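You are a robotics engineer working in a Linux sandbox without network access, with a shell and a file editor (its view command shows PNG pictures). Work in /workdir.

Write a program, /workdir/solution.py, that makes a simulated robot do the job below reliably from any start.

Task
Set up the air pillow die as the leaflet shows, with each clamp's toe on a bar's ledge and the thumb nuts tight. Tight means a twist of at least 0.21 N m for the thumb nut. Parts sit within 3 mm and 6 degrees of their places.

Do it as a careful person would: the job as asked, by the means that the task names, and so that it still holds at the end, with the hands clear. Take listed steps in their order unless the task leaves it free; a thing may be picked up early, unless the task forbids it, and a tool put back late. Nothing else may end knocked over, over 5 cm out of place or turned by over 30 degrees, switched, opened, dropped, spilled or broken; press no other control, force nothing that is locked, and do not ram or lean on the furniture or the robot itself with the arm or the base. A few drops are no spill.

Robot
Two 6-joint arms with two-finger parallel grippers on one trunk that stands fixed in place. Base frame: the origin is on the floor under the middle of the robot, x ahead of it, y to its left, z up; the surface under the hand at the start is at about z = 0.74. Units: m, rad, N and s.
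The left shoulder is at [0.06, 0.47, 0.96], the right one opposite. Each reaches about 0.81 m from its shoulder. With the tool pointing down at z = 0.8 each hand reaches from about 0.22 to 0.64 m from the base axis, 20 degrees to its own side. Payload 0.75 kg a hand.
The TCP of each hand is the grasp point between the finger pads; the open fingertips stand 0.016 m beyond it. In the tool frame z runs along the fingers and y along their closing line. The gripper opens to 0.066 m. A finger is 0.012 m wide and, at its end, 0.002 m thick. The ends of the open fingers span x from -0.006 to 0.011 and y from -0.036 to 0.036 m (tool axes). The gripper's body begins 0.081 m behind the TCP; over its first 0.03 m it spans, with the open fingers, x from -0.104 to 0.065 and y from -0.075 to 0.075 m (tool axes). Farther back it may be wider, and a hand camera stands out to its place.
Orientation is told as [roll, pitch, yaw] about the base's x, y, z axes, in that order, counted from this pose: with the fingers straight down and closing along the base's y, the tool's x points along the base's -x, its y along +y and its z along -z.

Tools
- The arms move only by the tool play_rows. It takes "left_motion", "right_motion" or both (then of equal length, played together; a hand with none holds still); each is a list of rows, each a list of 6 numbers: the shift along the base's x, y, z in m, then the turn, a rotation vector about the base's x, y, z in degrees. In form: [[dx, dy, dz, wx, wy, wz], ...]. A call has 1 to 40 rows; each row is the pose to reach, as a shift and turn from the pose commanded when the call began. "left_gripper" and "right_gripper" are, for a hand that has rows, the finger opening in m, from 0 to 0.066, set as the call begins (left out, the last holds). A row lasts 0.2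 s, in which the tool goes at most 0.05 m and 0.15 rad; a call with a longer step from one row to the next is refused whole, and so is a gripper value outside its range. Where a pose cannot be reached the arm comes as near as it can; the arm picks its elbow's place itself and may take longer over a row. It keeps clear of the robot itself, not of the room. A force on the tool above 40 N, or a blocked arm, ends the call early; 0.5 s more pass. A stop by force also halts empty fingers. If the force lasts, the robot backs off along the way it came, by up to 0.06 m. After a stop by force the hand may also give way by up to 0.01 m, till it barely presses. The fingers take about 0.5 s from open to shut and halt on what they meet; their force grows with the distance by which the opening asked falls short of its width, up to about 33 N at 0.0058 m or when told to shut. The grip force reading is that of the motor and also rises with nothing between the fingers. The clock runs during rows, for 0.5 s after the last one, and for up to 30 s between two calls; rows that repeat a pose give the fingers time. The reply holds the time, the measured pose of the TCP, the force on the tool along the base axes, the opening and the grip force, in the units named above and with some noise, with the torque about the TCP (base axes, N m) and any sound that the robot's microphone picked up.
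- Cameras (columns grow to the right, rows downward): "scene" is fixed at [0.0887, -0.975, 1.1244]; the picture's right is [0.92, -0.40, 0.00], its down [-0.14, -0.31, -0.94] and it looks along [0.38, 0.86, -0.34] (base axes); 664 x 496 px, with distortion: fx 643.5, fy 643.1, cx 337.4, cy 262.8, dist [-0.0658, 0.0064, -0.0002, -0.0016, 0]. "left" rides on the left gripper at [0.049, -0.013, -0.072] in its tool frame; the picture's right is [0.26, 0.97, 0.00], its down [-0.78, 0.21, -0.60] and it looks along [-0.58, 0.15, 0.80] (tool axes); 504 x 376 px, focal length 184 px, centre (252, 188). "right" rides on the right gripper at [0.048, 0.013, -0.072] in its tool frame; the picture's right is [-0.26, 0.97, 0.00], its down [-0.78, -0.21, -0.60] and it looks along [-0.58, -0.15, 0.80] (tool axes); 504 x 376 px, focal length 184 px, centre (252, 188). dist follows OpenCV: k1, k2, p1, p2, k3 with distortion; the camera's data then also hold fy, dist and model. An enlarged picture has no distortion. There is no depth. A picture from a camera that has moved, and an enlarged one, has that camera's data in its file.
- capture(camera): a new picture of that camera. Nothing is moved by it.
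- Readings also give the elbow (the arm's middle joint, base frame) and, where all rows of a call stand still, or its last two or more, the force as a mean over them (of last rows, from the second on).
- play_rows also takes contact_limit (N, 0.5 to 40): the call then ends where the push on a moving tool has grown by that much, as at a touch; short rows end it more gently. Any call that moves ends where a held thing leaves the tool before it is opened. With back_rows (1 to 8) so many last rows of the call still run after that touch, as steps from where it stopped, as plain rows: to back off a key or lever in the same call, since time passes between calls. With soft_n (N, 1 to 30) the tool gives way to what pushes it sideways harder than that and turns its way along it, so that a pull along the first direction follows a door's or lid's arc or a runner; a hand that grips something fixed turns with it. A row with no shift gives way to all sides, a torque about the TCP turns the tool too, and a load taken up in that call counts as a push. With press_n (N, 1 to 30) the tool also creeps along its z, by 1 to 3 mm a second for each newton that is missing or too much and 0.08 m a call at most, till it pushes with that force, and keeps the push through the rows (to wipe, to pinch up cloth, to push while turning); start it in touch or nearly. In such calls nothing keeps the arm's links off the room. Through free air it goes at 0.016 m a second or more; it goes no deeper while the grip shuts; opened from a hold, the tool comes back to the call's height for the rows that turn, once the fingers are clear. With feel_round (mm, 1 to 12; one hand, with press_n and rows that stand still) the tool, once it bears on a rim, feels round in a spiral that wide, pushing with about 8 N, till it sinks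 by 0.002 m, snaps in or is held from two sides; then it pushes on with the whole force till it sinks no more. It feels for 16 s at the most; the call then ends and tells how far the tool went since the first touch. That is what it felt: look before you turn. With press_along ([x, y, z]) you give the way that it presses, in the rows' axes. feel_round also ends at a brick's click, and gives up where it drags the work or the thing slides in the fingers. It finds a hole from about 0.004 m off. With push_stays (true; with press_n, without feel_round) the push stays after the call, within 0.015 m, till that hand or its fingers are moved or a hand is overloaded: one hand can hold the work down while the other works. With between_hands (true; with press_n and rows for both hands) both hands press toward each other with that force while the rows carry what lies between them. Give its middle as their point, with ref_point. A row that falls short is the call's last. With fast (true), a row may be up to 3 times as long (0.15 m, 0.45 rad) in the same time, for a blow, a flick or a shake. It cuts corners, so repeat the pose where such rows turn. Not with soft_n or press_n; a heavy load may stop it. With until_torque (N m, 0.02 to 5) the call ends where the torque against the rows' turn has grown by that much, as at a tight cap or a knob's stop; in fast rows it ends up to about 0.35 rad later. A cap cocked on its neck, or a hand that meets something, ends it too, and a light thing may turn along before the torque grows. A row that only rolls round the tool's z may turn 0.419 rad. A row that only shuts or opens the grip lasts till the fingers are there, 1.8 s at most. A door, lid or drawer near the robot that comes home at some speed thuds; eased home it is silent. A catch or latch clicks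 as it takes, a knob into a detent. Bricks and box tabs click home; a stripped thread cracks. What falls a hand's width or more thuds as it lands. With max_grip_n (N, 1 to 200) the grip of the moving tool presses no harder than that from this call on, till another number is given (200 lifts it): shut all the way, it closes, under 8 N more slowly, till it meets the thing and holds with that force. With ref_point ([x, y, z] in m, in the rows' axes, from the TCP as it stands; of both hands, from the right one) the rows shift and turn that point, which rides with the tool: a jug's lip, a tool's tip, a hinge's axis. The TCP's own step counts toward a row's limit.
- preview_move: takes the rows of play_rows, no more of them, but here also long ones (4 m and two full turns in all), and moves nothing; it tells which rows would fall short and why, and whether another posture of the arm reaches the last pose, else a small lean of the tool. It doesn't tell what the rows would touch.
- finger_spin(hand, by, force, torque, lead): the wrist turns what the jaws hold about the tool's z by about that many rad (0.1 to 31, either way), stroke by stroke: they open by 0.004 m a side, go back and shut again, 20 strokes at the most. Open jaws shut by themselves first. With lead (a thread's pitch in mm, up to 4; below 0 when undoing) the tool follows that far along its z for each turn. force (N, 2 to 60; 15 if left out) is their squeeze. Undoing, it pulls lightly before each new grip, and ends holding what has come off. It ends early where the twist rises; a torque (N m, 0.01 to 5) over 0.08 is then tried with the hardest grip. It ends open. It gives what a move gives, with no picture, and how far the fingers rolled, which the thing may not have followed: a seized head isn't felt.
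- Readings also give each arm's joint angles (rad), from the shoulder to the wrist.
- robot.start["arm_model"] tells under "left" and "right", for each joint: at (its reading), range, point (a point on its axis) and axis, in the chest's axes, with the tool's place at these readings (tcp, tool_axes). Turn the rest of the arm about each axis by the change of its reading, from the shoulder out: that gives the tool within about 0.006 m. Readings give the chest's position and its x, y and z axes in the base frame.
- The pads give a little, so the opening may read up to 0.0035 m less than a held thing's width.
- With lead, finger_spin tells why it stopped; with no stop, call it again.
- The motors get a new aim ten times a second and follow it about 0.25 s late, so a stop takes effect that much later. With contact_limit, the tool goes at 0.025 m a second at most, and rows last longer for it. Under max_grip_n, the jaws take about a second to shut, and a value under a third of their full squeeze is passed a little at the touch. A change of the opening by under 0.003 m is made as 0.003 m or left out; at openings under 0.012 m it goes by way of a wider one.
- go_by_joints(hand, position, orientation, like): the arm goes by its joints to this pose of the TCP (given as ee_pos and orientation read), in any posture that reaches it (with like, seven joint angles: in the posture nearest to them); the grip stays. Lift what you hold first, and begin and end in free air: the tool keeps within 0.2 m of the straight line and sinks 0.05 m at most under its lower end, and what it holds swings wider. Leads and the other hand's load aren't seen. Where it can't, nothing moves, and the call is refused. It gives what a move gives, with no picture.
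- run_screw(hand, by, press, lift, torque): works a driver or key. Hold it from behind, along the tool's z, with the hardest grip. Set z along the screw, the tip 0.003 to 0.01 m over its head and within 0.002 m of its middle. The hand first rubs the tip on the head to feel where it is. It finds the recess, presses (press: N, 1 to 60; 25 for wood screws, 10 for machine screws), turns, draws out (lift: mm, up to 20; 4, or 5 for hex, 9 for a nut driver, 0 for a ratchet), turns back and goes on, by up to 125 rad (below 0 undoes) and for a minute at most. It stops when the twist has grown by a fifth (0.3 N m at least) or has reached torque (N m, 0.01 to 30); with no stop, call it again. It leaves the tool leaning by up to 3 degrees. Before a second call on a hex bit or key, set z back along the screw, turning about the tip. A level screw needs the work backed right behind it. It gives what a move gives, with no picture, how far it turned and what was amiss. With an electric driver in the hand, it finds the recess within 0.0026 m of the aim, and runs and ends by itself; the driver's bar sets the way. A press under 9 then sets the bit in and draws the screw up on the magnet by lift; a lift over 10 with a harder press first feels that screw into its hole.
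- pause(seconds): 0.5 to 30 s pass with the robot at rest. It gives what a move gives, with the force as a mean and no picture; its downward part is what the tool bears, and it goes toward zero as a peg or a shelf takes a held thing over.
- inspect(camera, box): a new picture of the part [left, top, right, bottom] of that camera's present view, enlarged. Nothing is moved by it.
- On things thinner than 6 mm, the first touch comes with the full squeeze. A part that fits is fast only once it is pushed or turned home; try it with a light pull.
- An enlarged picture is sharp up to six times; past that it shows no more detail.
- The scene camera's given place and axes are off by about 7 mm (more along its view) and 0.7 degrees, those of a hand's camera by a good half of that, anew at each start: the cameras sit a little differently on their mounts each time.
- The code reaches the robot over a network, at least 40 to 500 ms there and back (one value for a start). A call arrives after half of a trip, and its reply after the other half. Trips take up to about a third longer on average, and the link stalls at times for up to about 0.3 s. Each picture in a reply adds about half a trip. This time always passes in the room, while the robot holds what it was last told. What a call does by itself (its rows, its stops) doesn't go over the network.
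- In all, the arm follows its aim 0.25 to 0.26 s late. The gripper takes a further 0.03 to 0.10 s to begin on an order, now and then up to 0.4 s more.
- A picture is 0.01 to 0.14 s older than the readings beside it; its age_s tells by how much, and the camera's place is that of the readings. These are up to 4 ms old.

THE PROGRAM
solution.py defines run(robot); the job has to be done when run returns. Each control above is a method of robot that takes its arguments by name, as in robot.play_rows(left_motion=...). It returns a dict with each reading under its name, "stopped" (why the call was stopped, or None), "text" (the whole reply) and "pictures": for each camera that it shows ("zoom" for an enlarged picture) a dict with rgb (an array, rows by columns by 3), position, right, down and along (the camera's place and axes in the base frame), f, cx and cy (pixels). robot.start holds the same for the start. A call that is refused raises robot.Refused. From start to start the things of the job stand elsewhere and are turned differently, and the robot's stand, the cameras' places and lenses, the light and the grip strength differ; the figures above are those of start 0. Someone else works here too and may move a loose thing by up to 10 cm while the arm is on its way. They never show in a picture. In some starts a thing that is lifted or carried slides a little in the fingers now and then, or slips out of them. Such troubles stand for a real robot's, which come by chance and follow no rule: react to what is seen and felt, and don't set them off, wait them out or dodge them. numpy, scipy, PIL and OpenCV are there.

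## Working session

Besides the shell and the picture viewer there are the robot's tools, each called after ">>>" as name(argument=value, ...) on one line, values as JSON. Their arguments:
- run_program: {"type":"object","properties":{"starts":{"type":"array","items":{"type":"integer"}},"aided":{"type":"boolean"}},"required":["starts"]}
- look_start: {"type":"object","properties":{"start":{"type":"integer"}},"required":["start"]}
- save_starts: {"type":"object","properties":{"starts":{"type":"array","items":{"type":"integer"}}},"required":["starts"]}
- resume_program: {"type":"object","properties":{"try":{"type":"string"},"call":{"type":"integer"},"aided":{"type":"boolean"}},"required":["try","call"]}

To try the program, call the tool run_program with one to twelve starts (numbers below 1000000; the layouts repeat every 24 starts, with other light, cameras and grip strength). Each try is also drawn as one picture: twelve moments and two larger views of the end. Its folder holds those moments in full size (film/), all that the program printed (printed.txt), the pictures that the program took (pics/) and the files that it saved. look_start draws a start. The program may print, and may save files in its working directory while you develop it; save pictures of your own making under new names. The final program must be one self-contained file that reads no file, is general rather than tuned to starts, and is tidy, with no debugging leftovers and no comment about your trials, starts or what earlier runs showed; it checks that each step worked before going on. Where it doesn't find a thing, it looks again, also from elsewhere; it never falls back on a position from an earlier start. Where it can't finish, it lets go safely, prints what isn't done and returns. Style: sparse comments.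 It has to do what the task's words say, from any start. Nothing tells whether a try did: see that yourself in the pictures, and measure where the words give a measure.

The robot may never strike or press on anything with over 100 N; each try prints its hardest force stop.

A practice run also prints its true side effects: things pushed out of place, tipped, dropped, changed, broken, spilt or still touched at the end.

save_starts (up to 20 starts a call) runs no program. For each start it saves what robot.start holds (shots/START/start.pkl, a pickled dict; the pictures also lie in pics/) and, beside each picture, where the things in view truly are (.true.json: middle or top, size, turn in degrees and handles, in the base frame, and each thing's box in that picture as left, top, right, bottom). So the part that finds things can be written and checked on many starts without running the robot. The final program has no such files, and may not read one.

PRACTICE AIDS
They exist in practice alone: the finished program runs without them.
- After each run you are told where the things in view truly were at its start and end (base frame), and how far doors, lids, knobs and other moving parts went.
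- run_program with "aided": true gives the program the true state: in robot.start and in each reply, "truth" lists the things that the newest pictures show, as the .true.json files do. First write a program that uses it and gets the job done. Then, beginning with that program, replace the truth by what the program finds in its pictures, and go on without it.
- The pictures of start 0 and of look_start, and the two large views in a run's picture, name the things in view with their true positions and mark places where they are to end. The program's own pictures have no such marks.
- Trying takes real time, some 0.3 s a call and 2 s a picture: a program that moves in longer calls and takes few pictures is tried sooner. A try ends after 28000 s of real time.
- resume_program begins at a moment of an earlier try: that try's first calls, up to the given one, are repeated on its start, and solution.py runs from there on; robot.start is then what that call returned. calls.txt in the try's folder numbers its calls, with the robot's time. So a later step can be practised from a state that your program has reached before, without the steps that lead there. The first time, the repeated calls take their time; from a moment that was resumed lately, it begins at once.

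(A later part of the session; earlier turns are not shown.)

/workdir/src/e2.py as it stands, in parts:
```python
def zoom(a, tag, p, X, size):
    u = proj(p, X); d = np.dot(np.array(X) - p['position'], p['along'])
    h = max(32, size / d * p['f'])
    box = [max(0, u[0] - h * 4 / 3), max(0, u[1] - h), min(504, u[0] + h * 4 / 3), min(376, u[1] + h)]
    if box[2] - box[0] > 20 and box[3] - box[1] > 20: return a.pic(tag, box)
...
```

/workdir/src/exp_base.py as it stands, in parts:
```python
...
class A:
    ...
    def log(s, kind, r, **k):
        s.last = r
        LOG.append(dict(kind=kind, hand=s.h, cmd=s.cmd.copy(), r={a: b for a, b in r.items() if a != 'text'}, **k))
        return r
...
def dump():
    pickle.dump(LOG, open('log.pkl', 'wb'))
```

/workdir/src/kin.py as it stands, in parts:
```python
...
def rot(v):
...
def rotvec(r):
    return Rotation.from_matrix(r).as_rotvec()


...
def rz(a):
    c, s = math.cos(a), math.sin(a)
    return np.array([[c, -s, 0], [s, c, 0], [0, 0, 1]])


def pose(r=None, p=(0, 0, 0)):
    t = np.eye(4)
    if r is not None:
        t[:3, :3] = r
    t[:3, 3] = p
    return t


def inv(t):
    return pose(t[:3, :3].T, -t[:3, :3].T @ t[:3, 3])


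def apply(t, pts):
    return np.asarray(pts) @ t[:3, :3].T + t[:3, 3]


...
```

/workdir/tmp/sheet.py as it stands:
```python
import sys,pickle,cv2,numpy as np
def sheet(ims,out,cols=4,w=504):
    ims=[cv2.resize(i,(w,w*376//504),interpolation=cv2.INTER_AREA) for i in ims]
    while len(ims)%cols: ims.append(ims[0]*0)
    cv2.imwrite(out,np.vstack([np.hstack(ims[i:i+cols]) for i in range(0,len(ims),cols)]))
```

View /workdir/tmp/a.png

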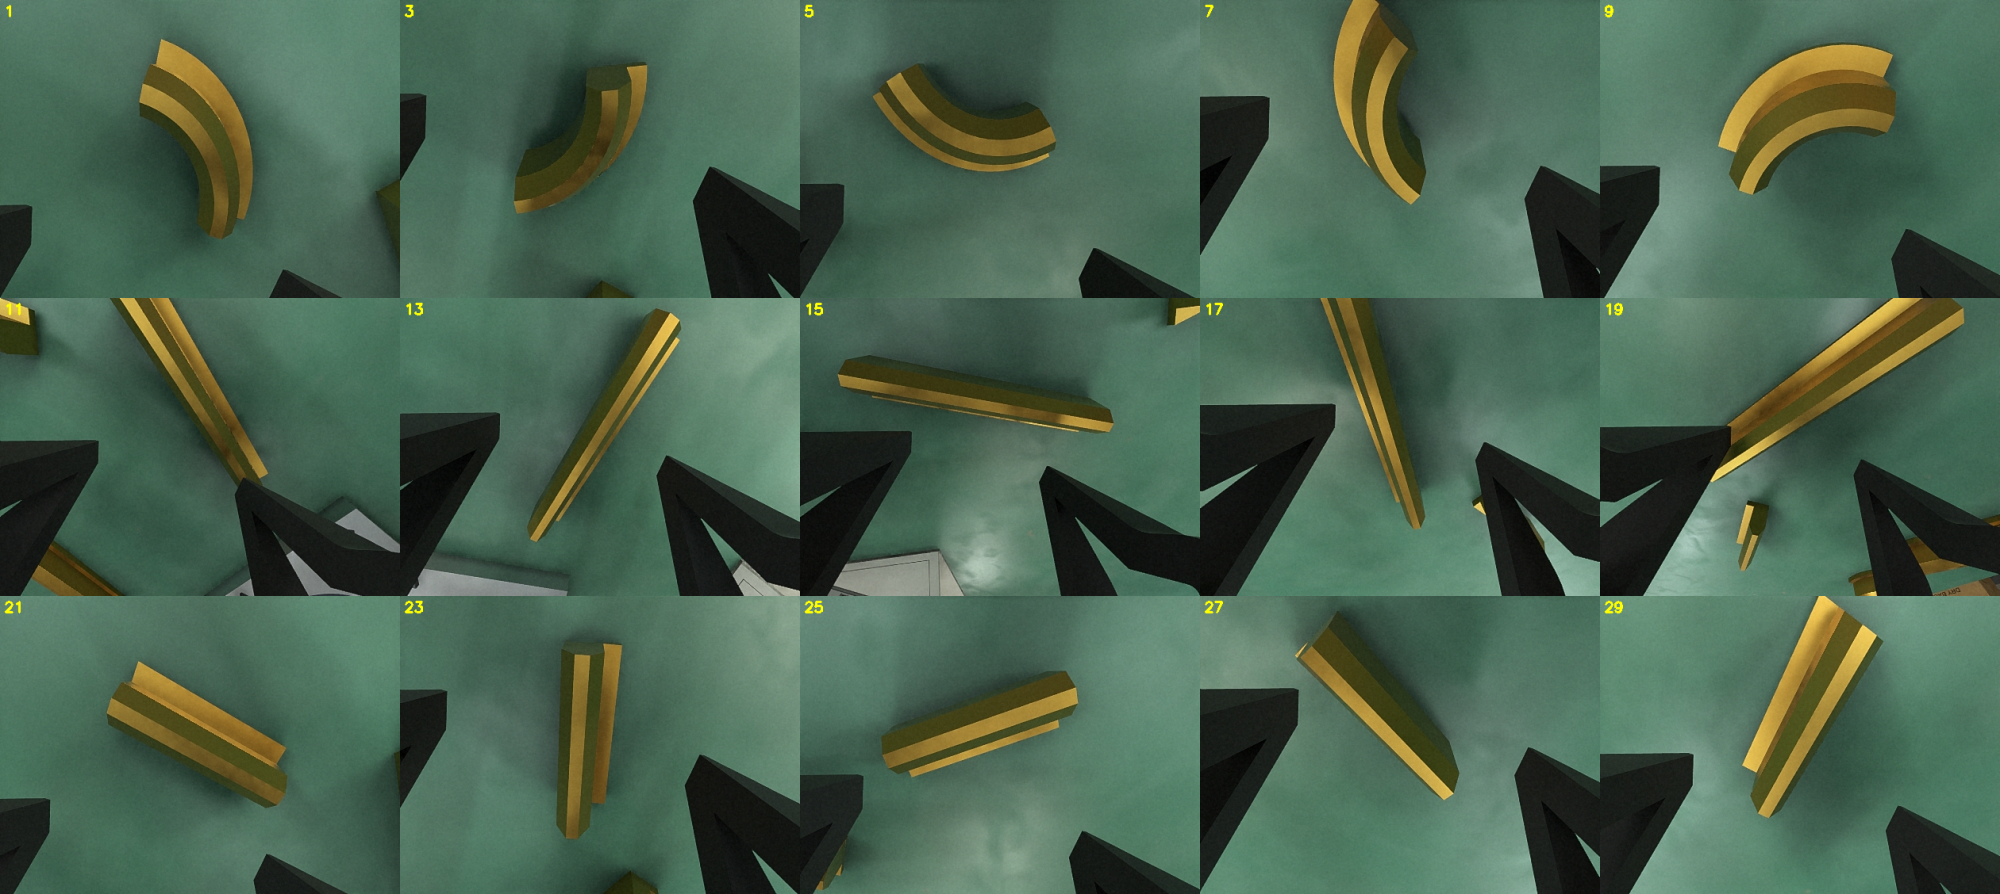

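View /workdir/tmp/b.png

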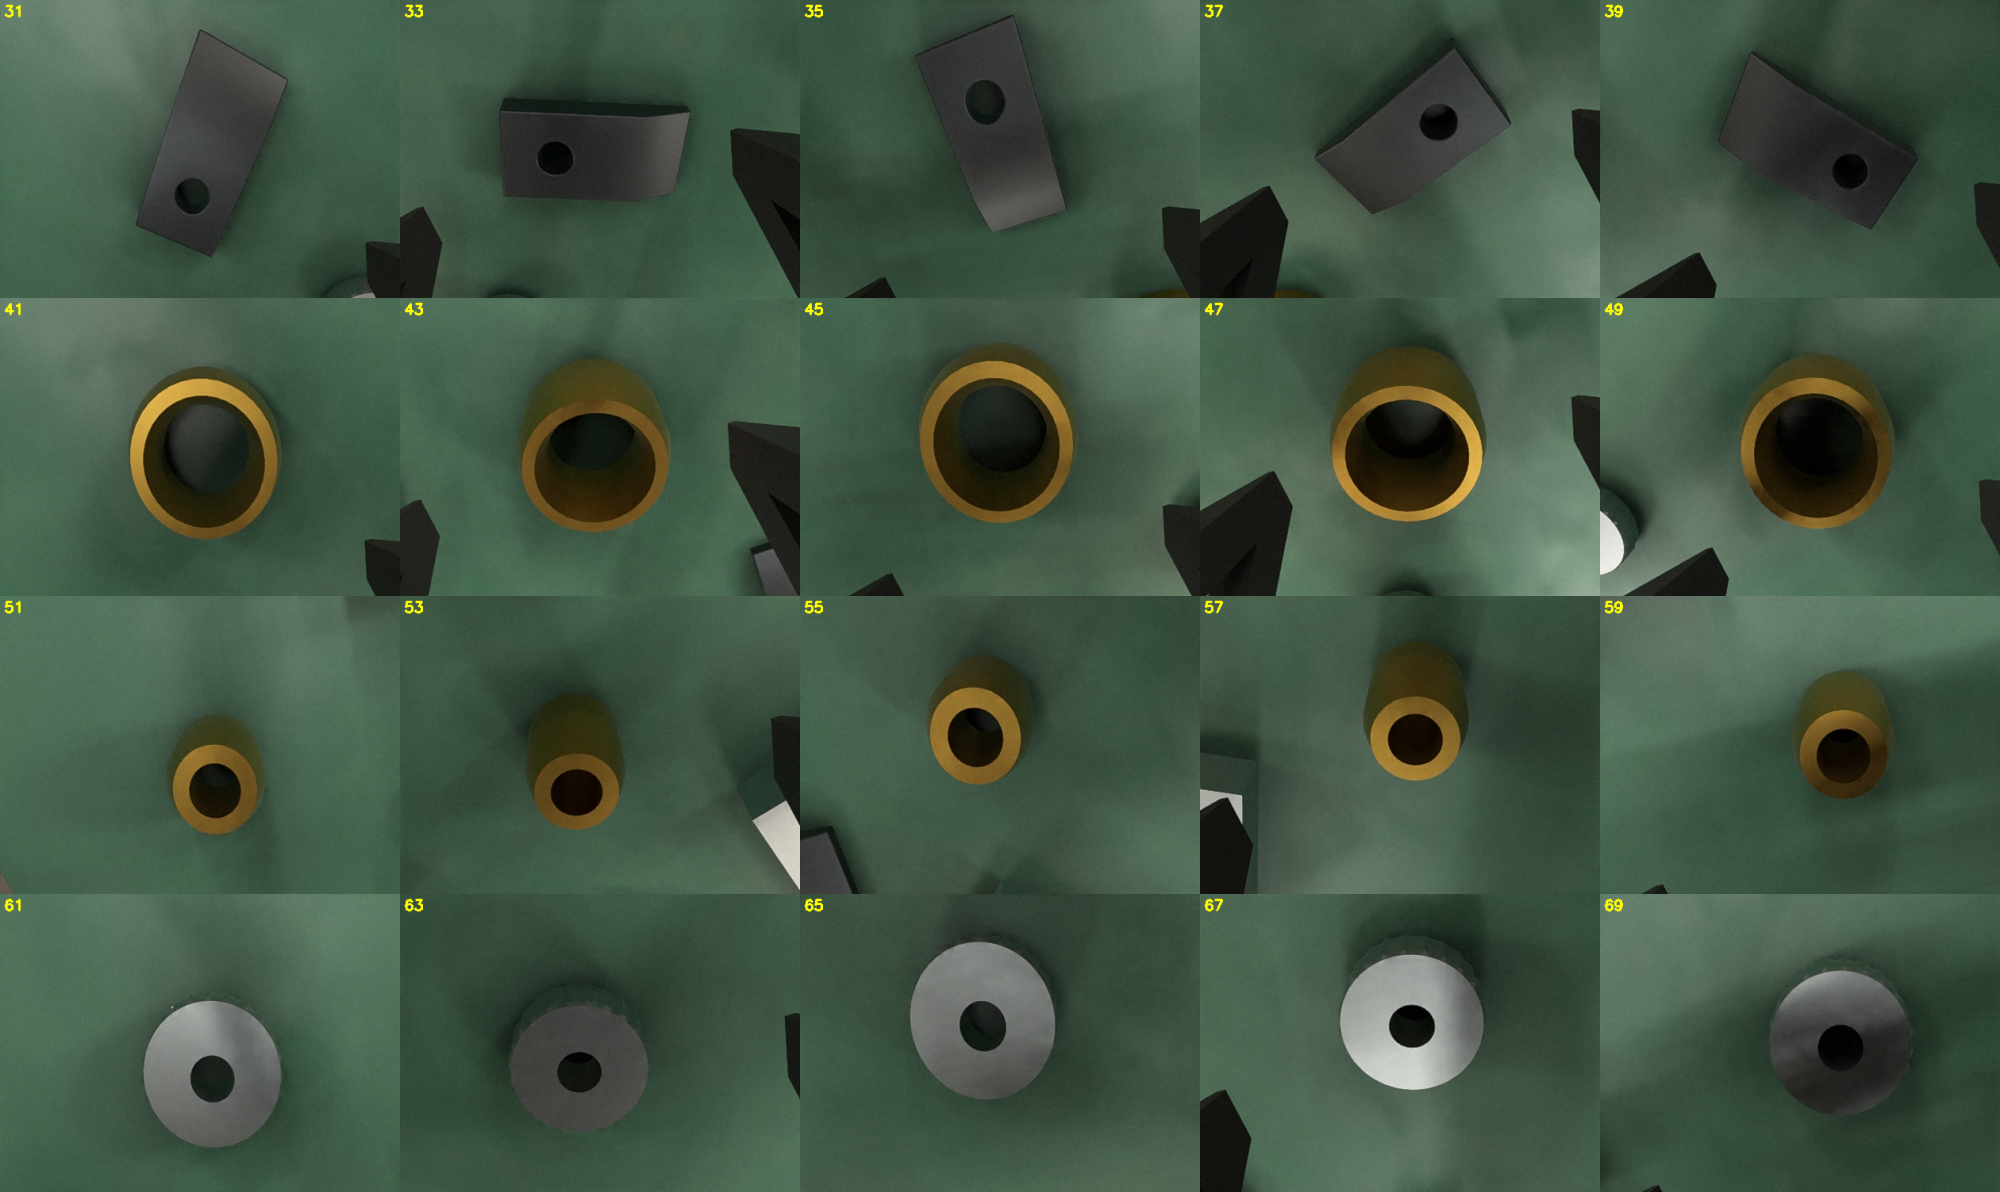

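View /workdir/tmp/c.png

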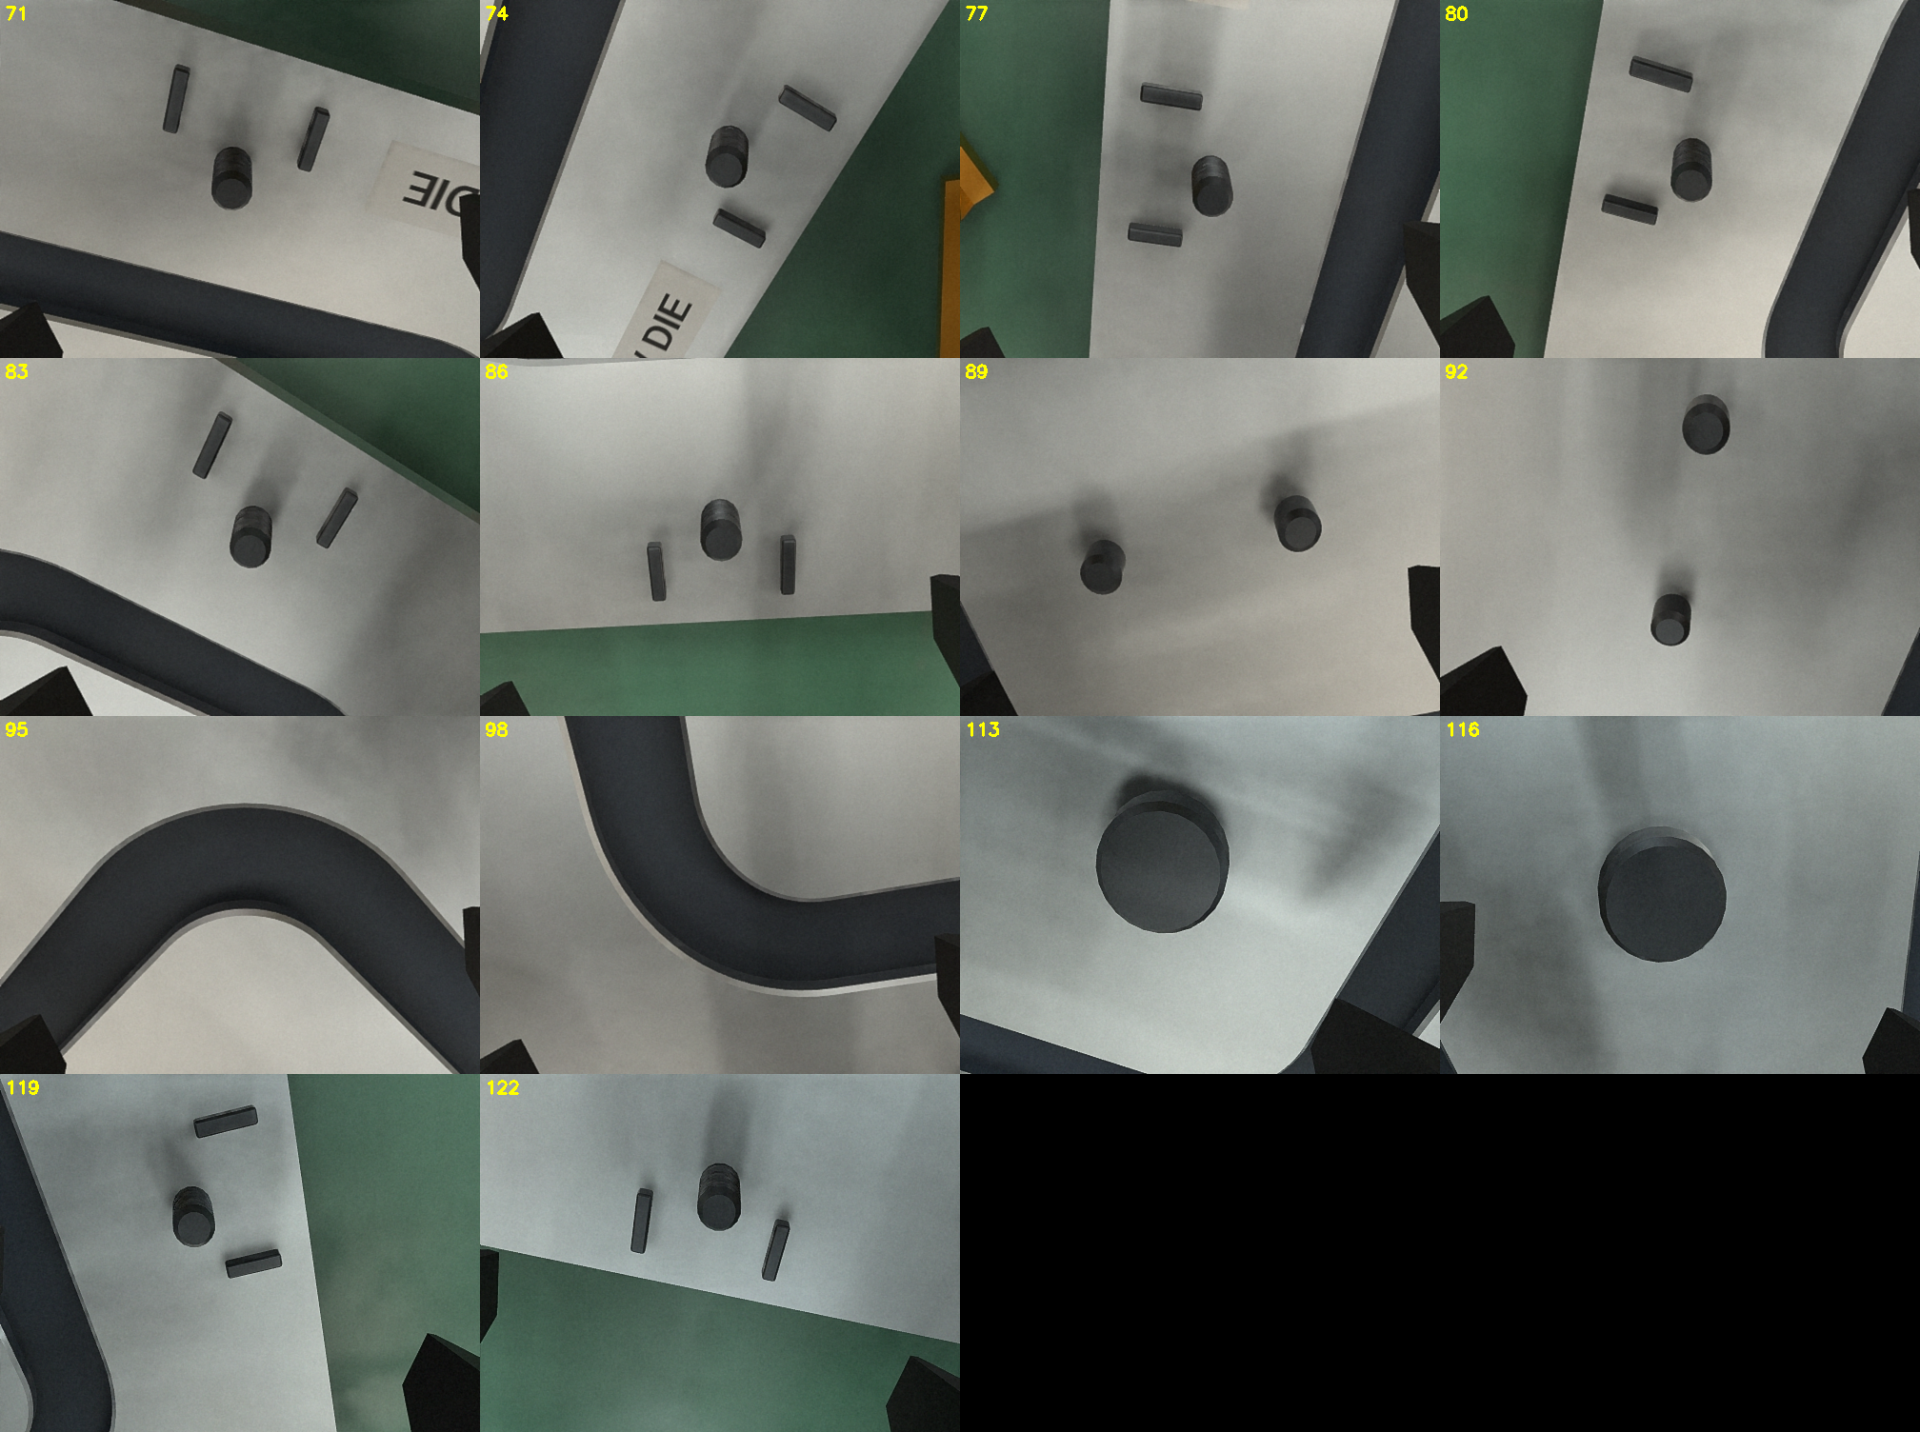

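View /workdir/tmp/d.png

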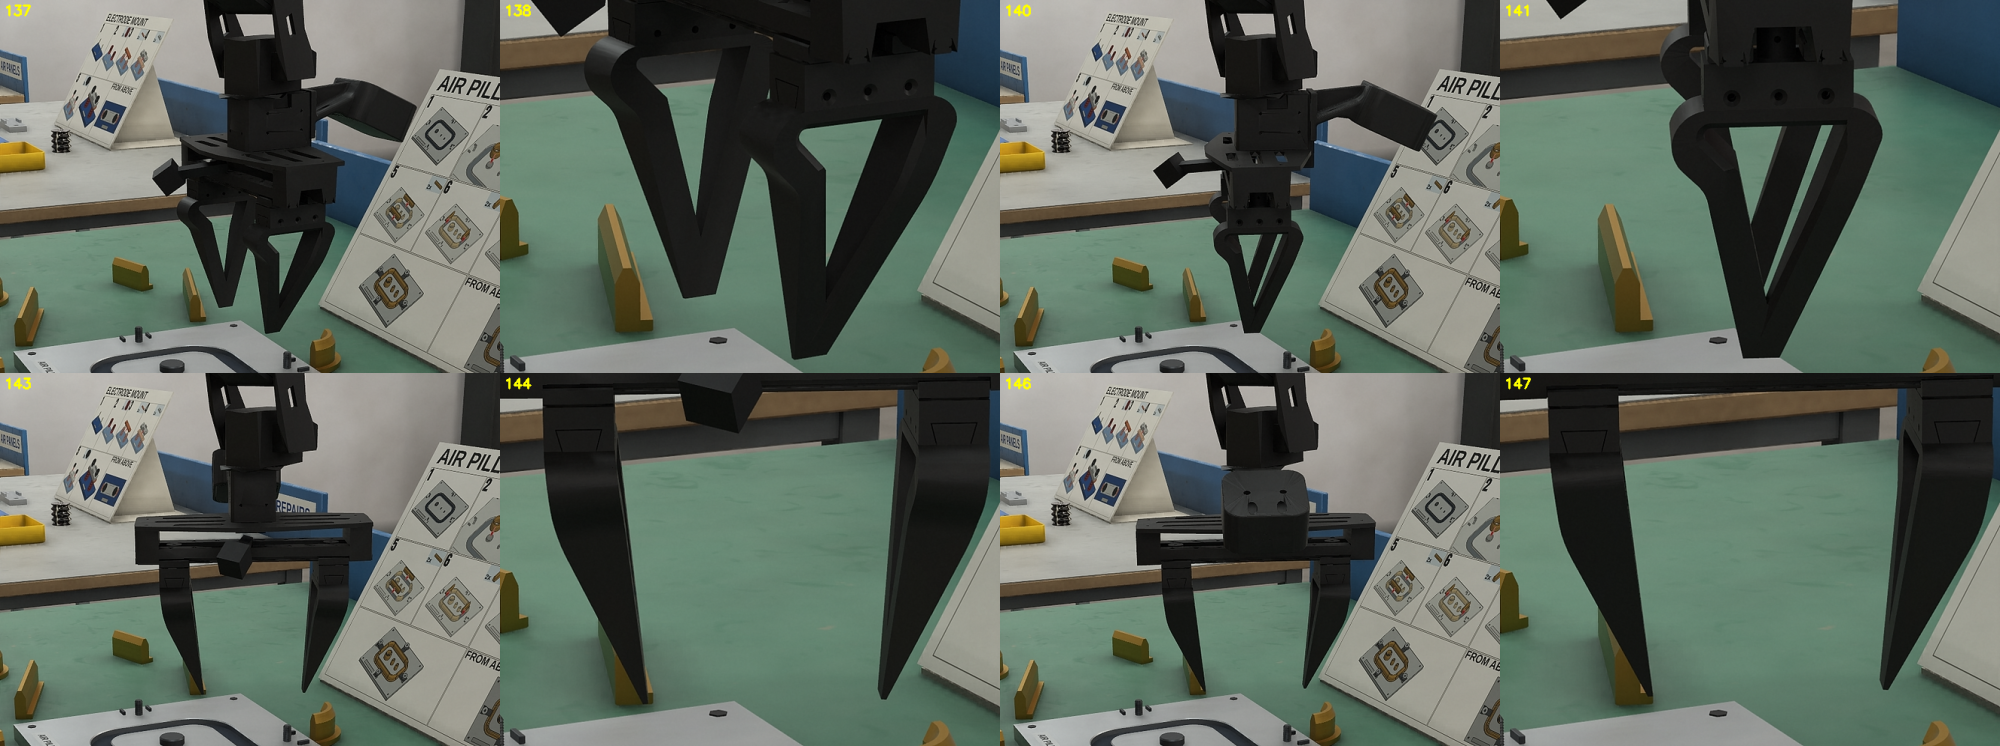

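```bash
cd /workdir; cat > src/mesh.py <<'E'


class Mesh:
    """Flat faces with their edges; a smooth edge shows only where it is an outline."""

    def __init__(self, verts, faces, sharp):
        self.verts, self.faces, self.sharp = np.asarray(verts, float), faces, sharp
        self.tris = np.array([(f[0], f[i], f[i + 1]) for f in faces for i in range(1, len(f) - 1)])
        v = self.verts
        normals = np.array([np.cross(v[list(f)], np.roll(v[list(f)], -1, 0)).sum(0) for f in faces])
        self.normals = normals / (np.linalg.norm(normals, axis=1, keepdims=True) + 1e-18)
        self.anchors = v[[f[0] for f in faces]]
        sides = {}
        for k, f in enumerate(faces):
            for a, b in zip(f, f[1:] + f[:1]):
                sides.setdefault((min(a, b), max(a, b)), []).append(k)
        self.edges = np.array(list(sides))
        self.sides = np.array([(s[0], s[-1]) for s in sides.values()])
        self.weight = np.array([sharp.get(e, 0.0) for e in sides])
        self.centre = (v.min(0) + v.max(0)) / 2
        self.radius = np.linalg.norm(v - self.centre, axis=1).max()

    def moved(self, t):
        return Mesh(apply(t, self.verts), self.faces, self.sharp)


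def join(meshes):
    verts, faces, sharp, n = [], [], {}, 0
    for m in meshes:
        verts.append(m.verts)
        faces += [tuple(i + n for i in f) for f in m.faces]
        sharp.update({(a + n, b + n): w for (a, b), w in m.sharp.items()})
        n += len(m.verts)
    return Mesh(np.vstack(verts), faces, sharp)


def sweep(profile, path, loop, solid=True):
    """Sweep (offset, height, crease weight) along (x, y, heading of the offset), anticlockwise."""
    n, m = len(profile), len(path)
    verts = [(x + r * math.cos(a), y + r * math.sin(a), z) for x, y, a in path for r, z, _ in profile]
    faces, sharp = [], {}
    for j in range(m if loop else m - 1):
        a, b = j * n, (j + 1) % m * n
        for i in range(n):
            k = (i + 1) % n
            if solid or k:
                faces.append((a + i, b + i, b + k, a + k))
            sharp[min(a, b) + i, max(a, b) + i] = profile[i][2]
    if not loop:
        faces += [tuple(range(n)), tuple((m - 1) * n + (n - i) % n for i in range(n))]
        for a in (0, (m - 1) * n):
            for i in range(n):
                sharp[a + min(i, (i + 1) % n), a + max(i, (i + 1) % n)] = 1.0
    return Mesh(np.array(verts) / 1000, faces, sharp)


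def lathe(profile, x=0.0, y=0.0, n=32, solid=True):
    grow = 1 + math.pi ** 2 / (3 * n * n)
    return sweep([(r * grow, z, w) for r, z, w in profile],
                 [(x, y, 2 * math.pi * i / n) for i in range(n)], True, solid)


def block(x0, x1, y0, y1, z0, z1):
    return sweep([(x0, z0, 1), (x1, z0, 1), (x1, z1, 1), (x0, z1, 1)], [(0, y0, 0), (0, y1, 0)], False)
E
cat > src/vis.py <<'E'


class Picture:
    """An image with its lens; `told` is the camera pose that came with it."""

    def __init__(self, shot):
        rgb = np.ascontiguousarray(shot["rgb"])
        self.f, self.c = shot["f"], np.array([shot["cx"], shot["cy"]]) - 0.5
        if "dist" in shot:
            k = np.array([[self.f, 0, self.c[0]], [0, shot["fy"], self.c[1]], [0, 0, 1]])
            rgb = cv2.undistort(rgb, k, np.array(shot["dist"]), None, k * [[1, 1, 1], [1, self.f / k[1, 1], 1], [1, 1, 1]])
        self.rgb = rgb
        self.size = np.array(rgb.shape[1::-1])
        axes = np.array([shot["right"], shot["down"], shot["along"]]).T
        self.told = pose(Rotation.from_matrix(axes).as_matrix(), shot["position"])
        self.tone = cv2.GaussianBlur(np.sqrt(rgb.astype(np.float32) + 6) * 16, (0, 0), 0.6)
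        self.hidden = np.zeros(rgb.shape[:2], np.uint8)

    def project(self, pts):
        return pts[..., :2] / np.maximum(pts[..., 2:], 1e-4) * self.f + self.c

    def rays(self, uv):
        uv = (np.asarray(uv, float) - self.c) / self.f
        return np.concatenate([uv, np.ones(uv.shape[:-1] + (1,))], -1)

    def shows(self, uv, margin=2):
        ok = ((uv >= margin) & (uv <= self.size - 1 - margin)).all(-1)
        ij = np.clip(np.round(uv), 0, self.size - 1).astype(int)
        return ok & (self.hidden[ij[..., 1], ij[..., 0]] == 0)


def sample(image, uv):
    flat = uv.reshape(-1, 2).astype(np.float32)
    pad = np.zeros((-len(flat) % 512, 2), np.float32)
    out = cv2.remap(image, np.vstack([flat, pad]).reshape(-1, 512, 2), None, cv2.INTER_LINEAR,
                    borderMode=cv2.BORDER_REPLICATE)
    return out.reshape((-1,) + image.shape[2:])[:len(flat)].reshape(uv.shape[:-1] + image.shape[2:])


def covered(pts, mesh, t, slack=0.0004):
    """Which camera-frame points lie behind the mesh at pose t."""
    out = np.zeros(len(pts), bool)
    centre = apply(t, mesh.centre)
    dist = np.linalg.norm(pts, axis=1)
    near = np.linalg.norm(np.cross(pts, centre), axis=1) < mesh.radius * dist
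    if near.any():
        a, b, c = apply(t, mesh.verts)[mesh.tris].transpose(1, 0, 2)
        rows = np.stack([np.cross(b, c), np.cross(c, a), np.cross(a, b)])
        det = (a * rows[0]).sum(1)
        front = det < -1e-13
        lam = (rows[:, front] / det[front, None]).astype(np.float32) @ pts[near].T.astype(np.float32)
        out[near] = ((lam.min(0) > -1e-5) & (lam.sum(0) > 1 + slack / dist[near])).any(0)
    return out


class Outline:
    """Points along the visible edges of a mesh, in its own frame; poses are in the camera's frame."""

    def __init__(self, pic, mesh, t, others=(), gap=6.0, clip=True):
        eye = inv(t)[:3, 3]
        front = (((eye - mesh.anchors) * mesh.normals).sum(1) > 0)[mesh.sides]
        weight = np.where(front[:, 0] != front[:, 1], np.maximum(mesh.weight, 0.8) * (mesh.weight >= 0),
                          np.maximum(mesh.weight, 0) * front[:, 0])
        ids = np.flatnonzero(weight)
        ends = apply(t, mesh.verts[mesh.edges[ids]])
        ends[..., 2] = np.maximum(ends[..., 2], 0.03)
        uv = pic.project(ends)
        marks = np.r_[0, np.cumsum(np.minimum(np.linalg.norm(uv[:, 1] - uv[:, 0], axis=1), 1500))]
        at = np.arange(gap / 2, marks[-1], gap)
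        k = np.searchsorted(marks, at) - 1
        self.edge, self.frac = ids[k], ((at - marks[k]) / (marks[k + 1] - marks[k]))[:, None]
        a, b = mesh.verts[mesh.edges[self.edge]].transpose(1, 0, 2)
        self.pts = a + (b - a) * self.frac
        self.along = (b - a) / np.linalg.norm(b - a, axis=1, keepdims=True)
        self.weight = weight[self.edge]
        cam = apply(t, self.pts)
        keep = cam[:, 2] > 0.02
        if clip:
            keep &= pic.shows(pic.project(cam))
        for other, where in [(mesh, t), *others]:
            keep[keep] = ~covered(cam[keep], other, where)
        self.keep(keep)

    def keep(self, mask):
        for name in ("edge", "frac", "pts", "along", "weight"):
            setattr(self, name, getattr(self, name)[mask])

    def image(self, pic, t):
        uv = pic.project(apply(t, self.pts))
        d = pic.project(apply(t, self.pts + 1e-4 * self.along)) - uv
        d /= np.linalg.norm(d, axis=1, keepdims=True) + 1e-12
        return uv, np.stack([-d[:, 1], d[:, 0]], 1)


def edge_peaks(pic, uv, normal, reach, count=4):
    """Offsets and strengths (0 to 1) of the clearest image edges along each normal."""
    steps = np.arange(-math.ceil(reach) - 2, math.ceil(reach) + 3, dtype=float)
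    line = uv[:, None] + steps[:, None] * normal[:, None]
    side = np.stack([normal[:, 1], -normal[:, 0]], 1)[:, None] * 1.5
    strip = [sample(pic.tone, line + k * side) for k in (-1, 0, 1)]
    mean = sum(strip) / 3
    slope = np.linalg.norm(mean[:, 2:] - mean[:, :-2], axis=2) / 2
    skew = np.linalg.norm(strip[2] - strip[0], axis=2)[:, 2:-2] / 3
    left, mid, right = slope[:, :-2], slope[:, 1:-1], slope[:, 2:]
    power = np.maximum(mid - 1.5 * skew, 0) ** 2
    power = power / (power + 20) * ((mid >= left) & (mid > right)) * pic.shows(line[:, 2:-2], 0)
    offset = steps[2:-2] + 0.5 * (left - right) / np.minimum(left - 2 * mid + right, -1e-6)
    best = np.argsort(-power, axis=1)[:, :count]
    return np.take_along_axis(offset, best, 1).clip(-99, 99), np.take_along_axis(power, best, 1)


def assign(miss, offset, power, sigma):
    """Soft choice among each point's candidate edges: residual, weight and support."""
    r = miss[:, None] - offset
    like = power * np.exp(-0.5 * (r / sigma) ** 2)
    total = like.sum(1)
    return (like * r).sum(1) / (total + 1e-9), total / (total + 0.15), like.max(1)


def nudge(t, step, pivot):
    """Shift and turn a pose along its own axes, about a point of its own."""
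    r = rot(step[3:])
    return t @ pose(r, step[:3] + pivot - r @ pivot)


def apart(t, ref, pivot):
    d = inv(ref) @ t
    return np.r_[apply(d, pivot) - pivot, rotvec(d[:3, :3])]


class Fit:
    def __init__(self, t, score=0.0, count=0, info=None):
        self.t, self.score, self.count, self.info = t, score, count, info


def fit_edges(pics, mesh, t, spread, others=(), reach=(8, 4, 2), prior=None, pivot=None, gap=6.0):
    """Refine a pose in the camera's frame on pictures taken from one place."""
    pivot = mesh.centre if pivot is None else pivot
    prior = t if prior is None else prior
    stiff = np.diag(1 / np.asarray(spread, float) ** 2)
    result = Fit(t)
    for r in reach:
        sets = []
        for pic in pics:
            o = Outline(pic, mesh, t, others, gap)
            if len(o.pts):
                uv, normal = o.image(pic, t)
                sets.append((pic, o, uv, normal, *edge_peaks(pic, uv, normal, r)))
        count = sum(len(s[1].pts) for s in sets)
        if count < 8:
            return Fit(t)
        for sigma in np.maximum(np.array([0.5, 0.5, 0.4, 0.3, 0.25]) * r, 0.7):
            info, grad, support = np.zeros((6, 6)), np.zeros(6), 0.0
            for pic, o, uv, normal, offset, power in sets:
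                cam = apply(t, o.pts)
                res, w, like = assign(((pic.project(cam) - uv) * normal).sum(1), offset, power, sigma)
                z = cam[:, 2:]
                g = np.c_[normal, -(normal * cam[:, :2]).sum(1, keepdims=True) / z] * pic.f / z @ t[:3, :3]
                jac = np.c_[g, np.cross(o.pts - pivot, g)]
                w = w * o.weight / (2.5 * sigma ** 2)
                info += jac.T @ (jac * w[:, None])
                grad += jac.T @ (w * res)
                support += (like * o.weight).sum()
            t = nudge(t, -np.linalg.solve(info + stiff, grad + stiff @ apart(t, prior, pivot)), pivot)
        result = Fit(t, support / sum(s[1].weight.sum() for s in sets), count, info)
    return result


def slide_search(pic, mesh, t, reach, others=(), count=3, gap=5.0):
    """Best sideways shifts, by up to `reach` pixels, of the outline over the picture's edges."""
    o = Outline(pic, mesh, t, others, gap, clip=False)
    uv, normal = o.image(pic, t)
    keep = ((uv > -reach) & (uv < pic.size + reach)).all(1)
    if keep.sum() < 8:
        return []
    pick = np.flatnonzero(keep)[::keep.sum() // 250 + 1]
    uv, normal, weight = np.round(uv[pick] / 2).astype(int), normal[pick], o.weight[pick]
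    n = int(reach / 2) + 1
    maps, seen = (np.pad(a, [(0, 0)] * (a.ndim - 2) + [(2 * n + 1,) * 2] * 2) for a in edge_maps(pic))
    bins = np.round(np.arctan2(normal[:, 1], normal[:, 0]) / math.pi * len(maps)).astype(int) % len(maps)
    total, room = np.zeros((2, 2 * n + 1, 2 * n + 1), np.float32)
    for (u, v), b, w in zip(uv + n + 1, bins, weight):
        total += w * maps[b, v:v + 2 * n + 1, u:u + 2 * n + 1]
        room += w * seen[v:v + 2 * n + 1, u:u + 2 * n + 1]
    score = total / (room + 0.15 * weight.sum())
    peaks = np.argwhere(score >= cv2.dilate(score, np.ones((5, 5))))
    peaks = peaks[np.argsort(-score[tuple(peaks.T)])[:count]]
    centre = apply(t, o.pts[pick]).mean(0)
    out = []
    for v, u in peaks:
        ray = pic.rays(pic.project(centre) + 2 * np.array([u - n, v - n]))
        out.append((float(score[v, u]), pose(None, ray * centre[2] - centre) @ t))
    return out


def edge_maps(pic, bins=12):
    """Half-size maps of edge strength for each direction, and of what the picture shows."""
    if not hasattr(pic, "maps"):
        gx, gy = (cv2.Sobel(pic.tone, cv2.CV_32F, *d, scale=0.125) for d in ((1, 0), (0, 1)))
        xx, yy, xy = (cv2.GaussianBlur((a * b).sum(2), (0, 0), 0.8) for a, b in ((gx, gx), (gy, gy), (gx, gy)))
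        power = np.hypot(xx - yy, 2 * xy)
        heading = np.arctan2(2 * xy, xx - yy)
        seen = (pic.hidden == 0).astype(np.float32)
        power = seen * power / (power + 15 + 0.5 * cv2.GaussianBlur(power, (0, 0), 2.5))
        maps = [cv2.dilate(power * np.exp(4 * (np.cos(heading - 2 * math.pi * b / bins) - 1)), np.ones((2, 2)))
                for b in range(bins)]
        pic.maps = np.array([m[::2, ::2] for m in maps]), seen[::2, ::2]
    return pic.maps
E
cat > tmp/models0.py <<'E'
def profile(p,r0=0):
    w,h,t,lh,zc,top=p['w'],p['h'],p['t'],p['lh'],p['zc'],p['top']
    return [(r0+a,b,c) for a,b,c in [(t,lh,.4),(t,zc,.3),(t/2+top/2,h,1),(t/2-top/2,h,1),(0,zc,.3),(0,0,1),(w,0,1),(w,lh,1)]]
def m_bar(p,key): return sweep(profile(p,-p['w']/2),[(0,-p[key]/2,0),(0,p[key]/2,0)],False)
def m_corner(p):
    a=math.radians(p['arc'])/2
    return sweep(profile(p,p['r0']),[(-30,0,x) for x in np.linspace(-a,a,13)],False)
def m_tube(p,k): return lathe([(p[k+'b'],0,1),(p[k+'o'],0,1),(p[k+'o'],p[k+'z'],0),(p[k+'t'],p['th'],1),(p[k+'b'],p['th'],1)])
def m_nut(p): return lathe([(p['nb'],0,0),(p['nhub'],0,-1),(p['nhub'],p['nz'],-1),(p['no'],p['nz'],-1),(p['no'],p['nh']-1,-1),(p['nt'],p['nh'],1),(p['nb'],p['nh'],1)])
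def m_clamp(p):
    body=sweep([(-p['cl']+p['cheel'],0,1),(p['cheel'],0,1),(p['cheel'],p['ch'],1),(-p['cl']+p['cheel']+p['cbev'],p['ch'],0),(-p['cl']+p['cheel'],p['ctoe'],1)],[(0,-p['cw']/2,0),(0,p['cw']/2,0)],False)
    hole=lathe([(p['cb']+.3,p['ch']+.01,-1),(p['cb'],p['ch']+.01,1)],solid=False,n=24)
    return join([body,hole])
def rrect(a,b,n=8):
    return [(sx*a,sy*b,(k+i/n)*math.pi/2) for k,(sx,sy) in enumerate(((1,1),(-1,1),(-1,-1),(1,-1))) for i in range(n+1)]
def m_plate(p):
    c,d=p['gc'],p['gd']
    ms=[sweep([(p['go']+c+3,0,-1),(p['go']+c,0,.5),(p['go'],-c,1),(p['go'],-d,.2),(p['gi'],-d,.2),(p['gi'],-c,1),(p['gi']-c,0,.5),(p['gi']-c-3,0,-1)],rrect(p['ga'],p['gb']),True,False)]
    b=block(-p['pa'],p['pa'],-p['pb'],p['pb'],-p['ph'],0)
    ms.append(Mesh(b.verts,[f for f in b.faces if not (b.verts[list(f),2]>-1e-9).all()],{e:(1. if b.verts[list(e),2].min()>-1e-9 else .3) for e in b.sharp}))
    top=Mesh(np.array([[-p['pa'],-p['pb'],0],[p['pa'],-p['pb'],0],[p['pa'],p['pb'],0],[-p['pa'],p['pb'],0]])/1000,[(0,1,2,3)],{})
    ms[-1]=b; b.sharp.update({e:(1. if b.verts[list(e),2].min()>-1e-9 else .3) for e in b.sharp})
    def peg(r,h,c,x,y,n=20): return lathe([(r,0,1),(r,h-c,.1),(r-c,h,.3),(.01,h,-1)],x,y,n,False)
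    ms+=[peg(p['br'],p['bh'],p['bc'],0,p['by'],32),peg(p['pr'],p['pnh'],p['pc'],0,p['p1']),peg(p['pr'],p['pnh'],p['pc'],0,p['p2'])]
    for k in range(4):
        s=p['sa'] if k%2==0 else p['sb']
        ms.append(join([peg(p['sr'],p['sh'],p['sc'],s,0)]+[block(s+p['f0'],s+p['f1'],*sorted([g*p['fi'],g*p['fo']]),0,p['fh']) for g in(1,-1)]).moved(pose(rz(k*math.pi/2))))
    m=join(ms)
    up=(np.abs(m.verts[m.tris][:,:,2]).max(1)<1e-9)
    m.tris=m.tris[~up|(np.linalg.norm(m.verts[m.tris][:,:,:2],axis=2).min(1)<.15)]
    return m
P0=dict(w=18,h=32,t=12,lh=6,zc=24,top=4,long=118,short=58,arc=88,r0=24,th=26,rb=15,ro=20,rz=18,rt=18,sb_=0,
 ub=5,uo=10,uz=18,ut=8,nb=4.2,nhub=10,nz=3,no=14,nh=14,nt=13.2,cl=48,cheel=15,ch=10,cbev=14,ctoe=4,cw=24,cb=4.6,
 gc=1,gd=6,go=43,gi=23,ga=30,gb=60,pa=128,pb=158,ph=16,br=14,bh=8,bc=1.5,by=40,pr=4.2,pnh=12,pc=1.5,p1=-12,p2=-52,sa=104,sb=134,sr=4,sh=20,sc=1.2,f0=3,f1=15,fi=13,fo=16,fh=4)
MODELS=dict(corner=m_corner,long=lambda p:m_bar(p,'long'),short=lambda p:m_bar(p,'short'),ring=lambda p:m_tube(p,'r'),spot=lambda p:m_tube(p,'u'),nut=m_nut,clamp=m_clamp,plate=m_plate)
E
cat > tmp/lib.py <<'E'
import pickle,cv2,sys,time,json,glob
sys.path.insert(0,'/workdir/tmp')
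for f in ('src/kin.py','src/mesh.py','src/vis.py','tmp/models0.py'): exec(compile(open('/workdir/'+f).read(),f,'exec'))
from sheet import sheet
np.set_printoptions(precision=2,suppress=True,linewidth=200)
def draw(pic,items,scale=1,label=None):
    im=cv2.resize(pic.rgb[:,:,::-1],None,fx=scale,fy=scale,interpolation=cv2.INTER_CUBIC)
    for k,(mesh,t) in enumerate(items):
        o=Outline(pic,mesh,t,[x for j,x in enumerate(items) if j!=k],gap=3/scale)
        if len(o.pts):
            for u,v in (o.image(pic,t)[0]+.5)*scale-.5:
                im[int(round(v)),int(round(u))]=[(0,0,255),(255,255,0),(255,0,255),(0,255,0)][k%4]
    if label is not None: cv2.putText(im,str(label),(5,20),0,.6,(0,255,255),2)
    return im
def dark_mask(pic):
    m=(cv2.GaussianBlur(pic.rgb,(0,0),1).max(2)<42).astype('u1')
    m=cv2.morphologyEx(m,cv2.MORPH_OPEN,np.ones((5,5)))
    n,lab,st,_=cv2.connectedComponentsWithStats(m)
    out=np.zeros_like(m)
    for i in range(1,n):
        x,y,w,h,a=st[i]
        if (x==0 or x+w==m.shape[1] or y+h==m.shape[0]) and a>300: out[lab==i]=1
    return cv2.dilate(out,np.ones((7,7)))
E
cat > tmp/t.py <<'E'
exec(open('tmp/lib.py').read())
L=pickle.load(open('runs/007_start0/log.pkl','rb'))
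P=[e for e in L if e['kind']=='pic']
M={k:f(P0) for k,f in MODELS.items()}
W=pose(None,[.47,-.055,.756])
ims=[];res={}
for i,e in enumerate(P):
    if e['tag']!='plate' or e['box'] is not None: continue
    pic=Picture(e['pic']); pic.hidden=dark_mask(pic)
    t0=inv(pic.told)@W; tt=time.time()
    best=None
    for yaw in (-.06,0,.06):
      for s,t in slide_search(pic,M['plate'],t0@pose(rz(yaw)),30,count=2):
        f=fit_edges([pic],M['plate'],t,[.02]*3+[.1]*3,reach=(16,12,8,4,2))
        if best is None or f.score>best.score: best=f
    res[i]=best.t
    print(i,best.score,best.count,time.time()-tt)
    ims.append(draw(pic,[(M['plate'],best.t)],1,i))
pickle.dump(res,open('tmp/plate_init.pkl','wb'))
sheet(ims[:12],'tmp/a.png',3)
E
python3 tmp/t.py
```

```text
70 0.5163734947860343 706 0.30112719535827637
73 0.4859982977681369 554 0.2884383201599121
76 0.5951318466599461 526 0.2535593509674072
79 0.5445850049337664 484 0.20685362815856934
82 0.4777095895773001 585 0.24762606620788574
85 0.5982158666154801 458 0.27334022521972656
88 0.5212147682686926 692 0.3263850212097168
91 0.41620811339148334 727 0.30472564697265625
94 0.5179643927888887 603 0.27167320251464844
97 0.47379565113288247 745 0.36749935150146484
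112 0.49022229507744763 658 0.2597472667694092
115 0.4424788545006503 718 0.2667050361633301
118 0.5160336956537681 476 0.20430850982666016
121 0.6253581071515788 388 0.22989988327026367
```

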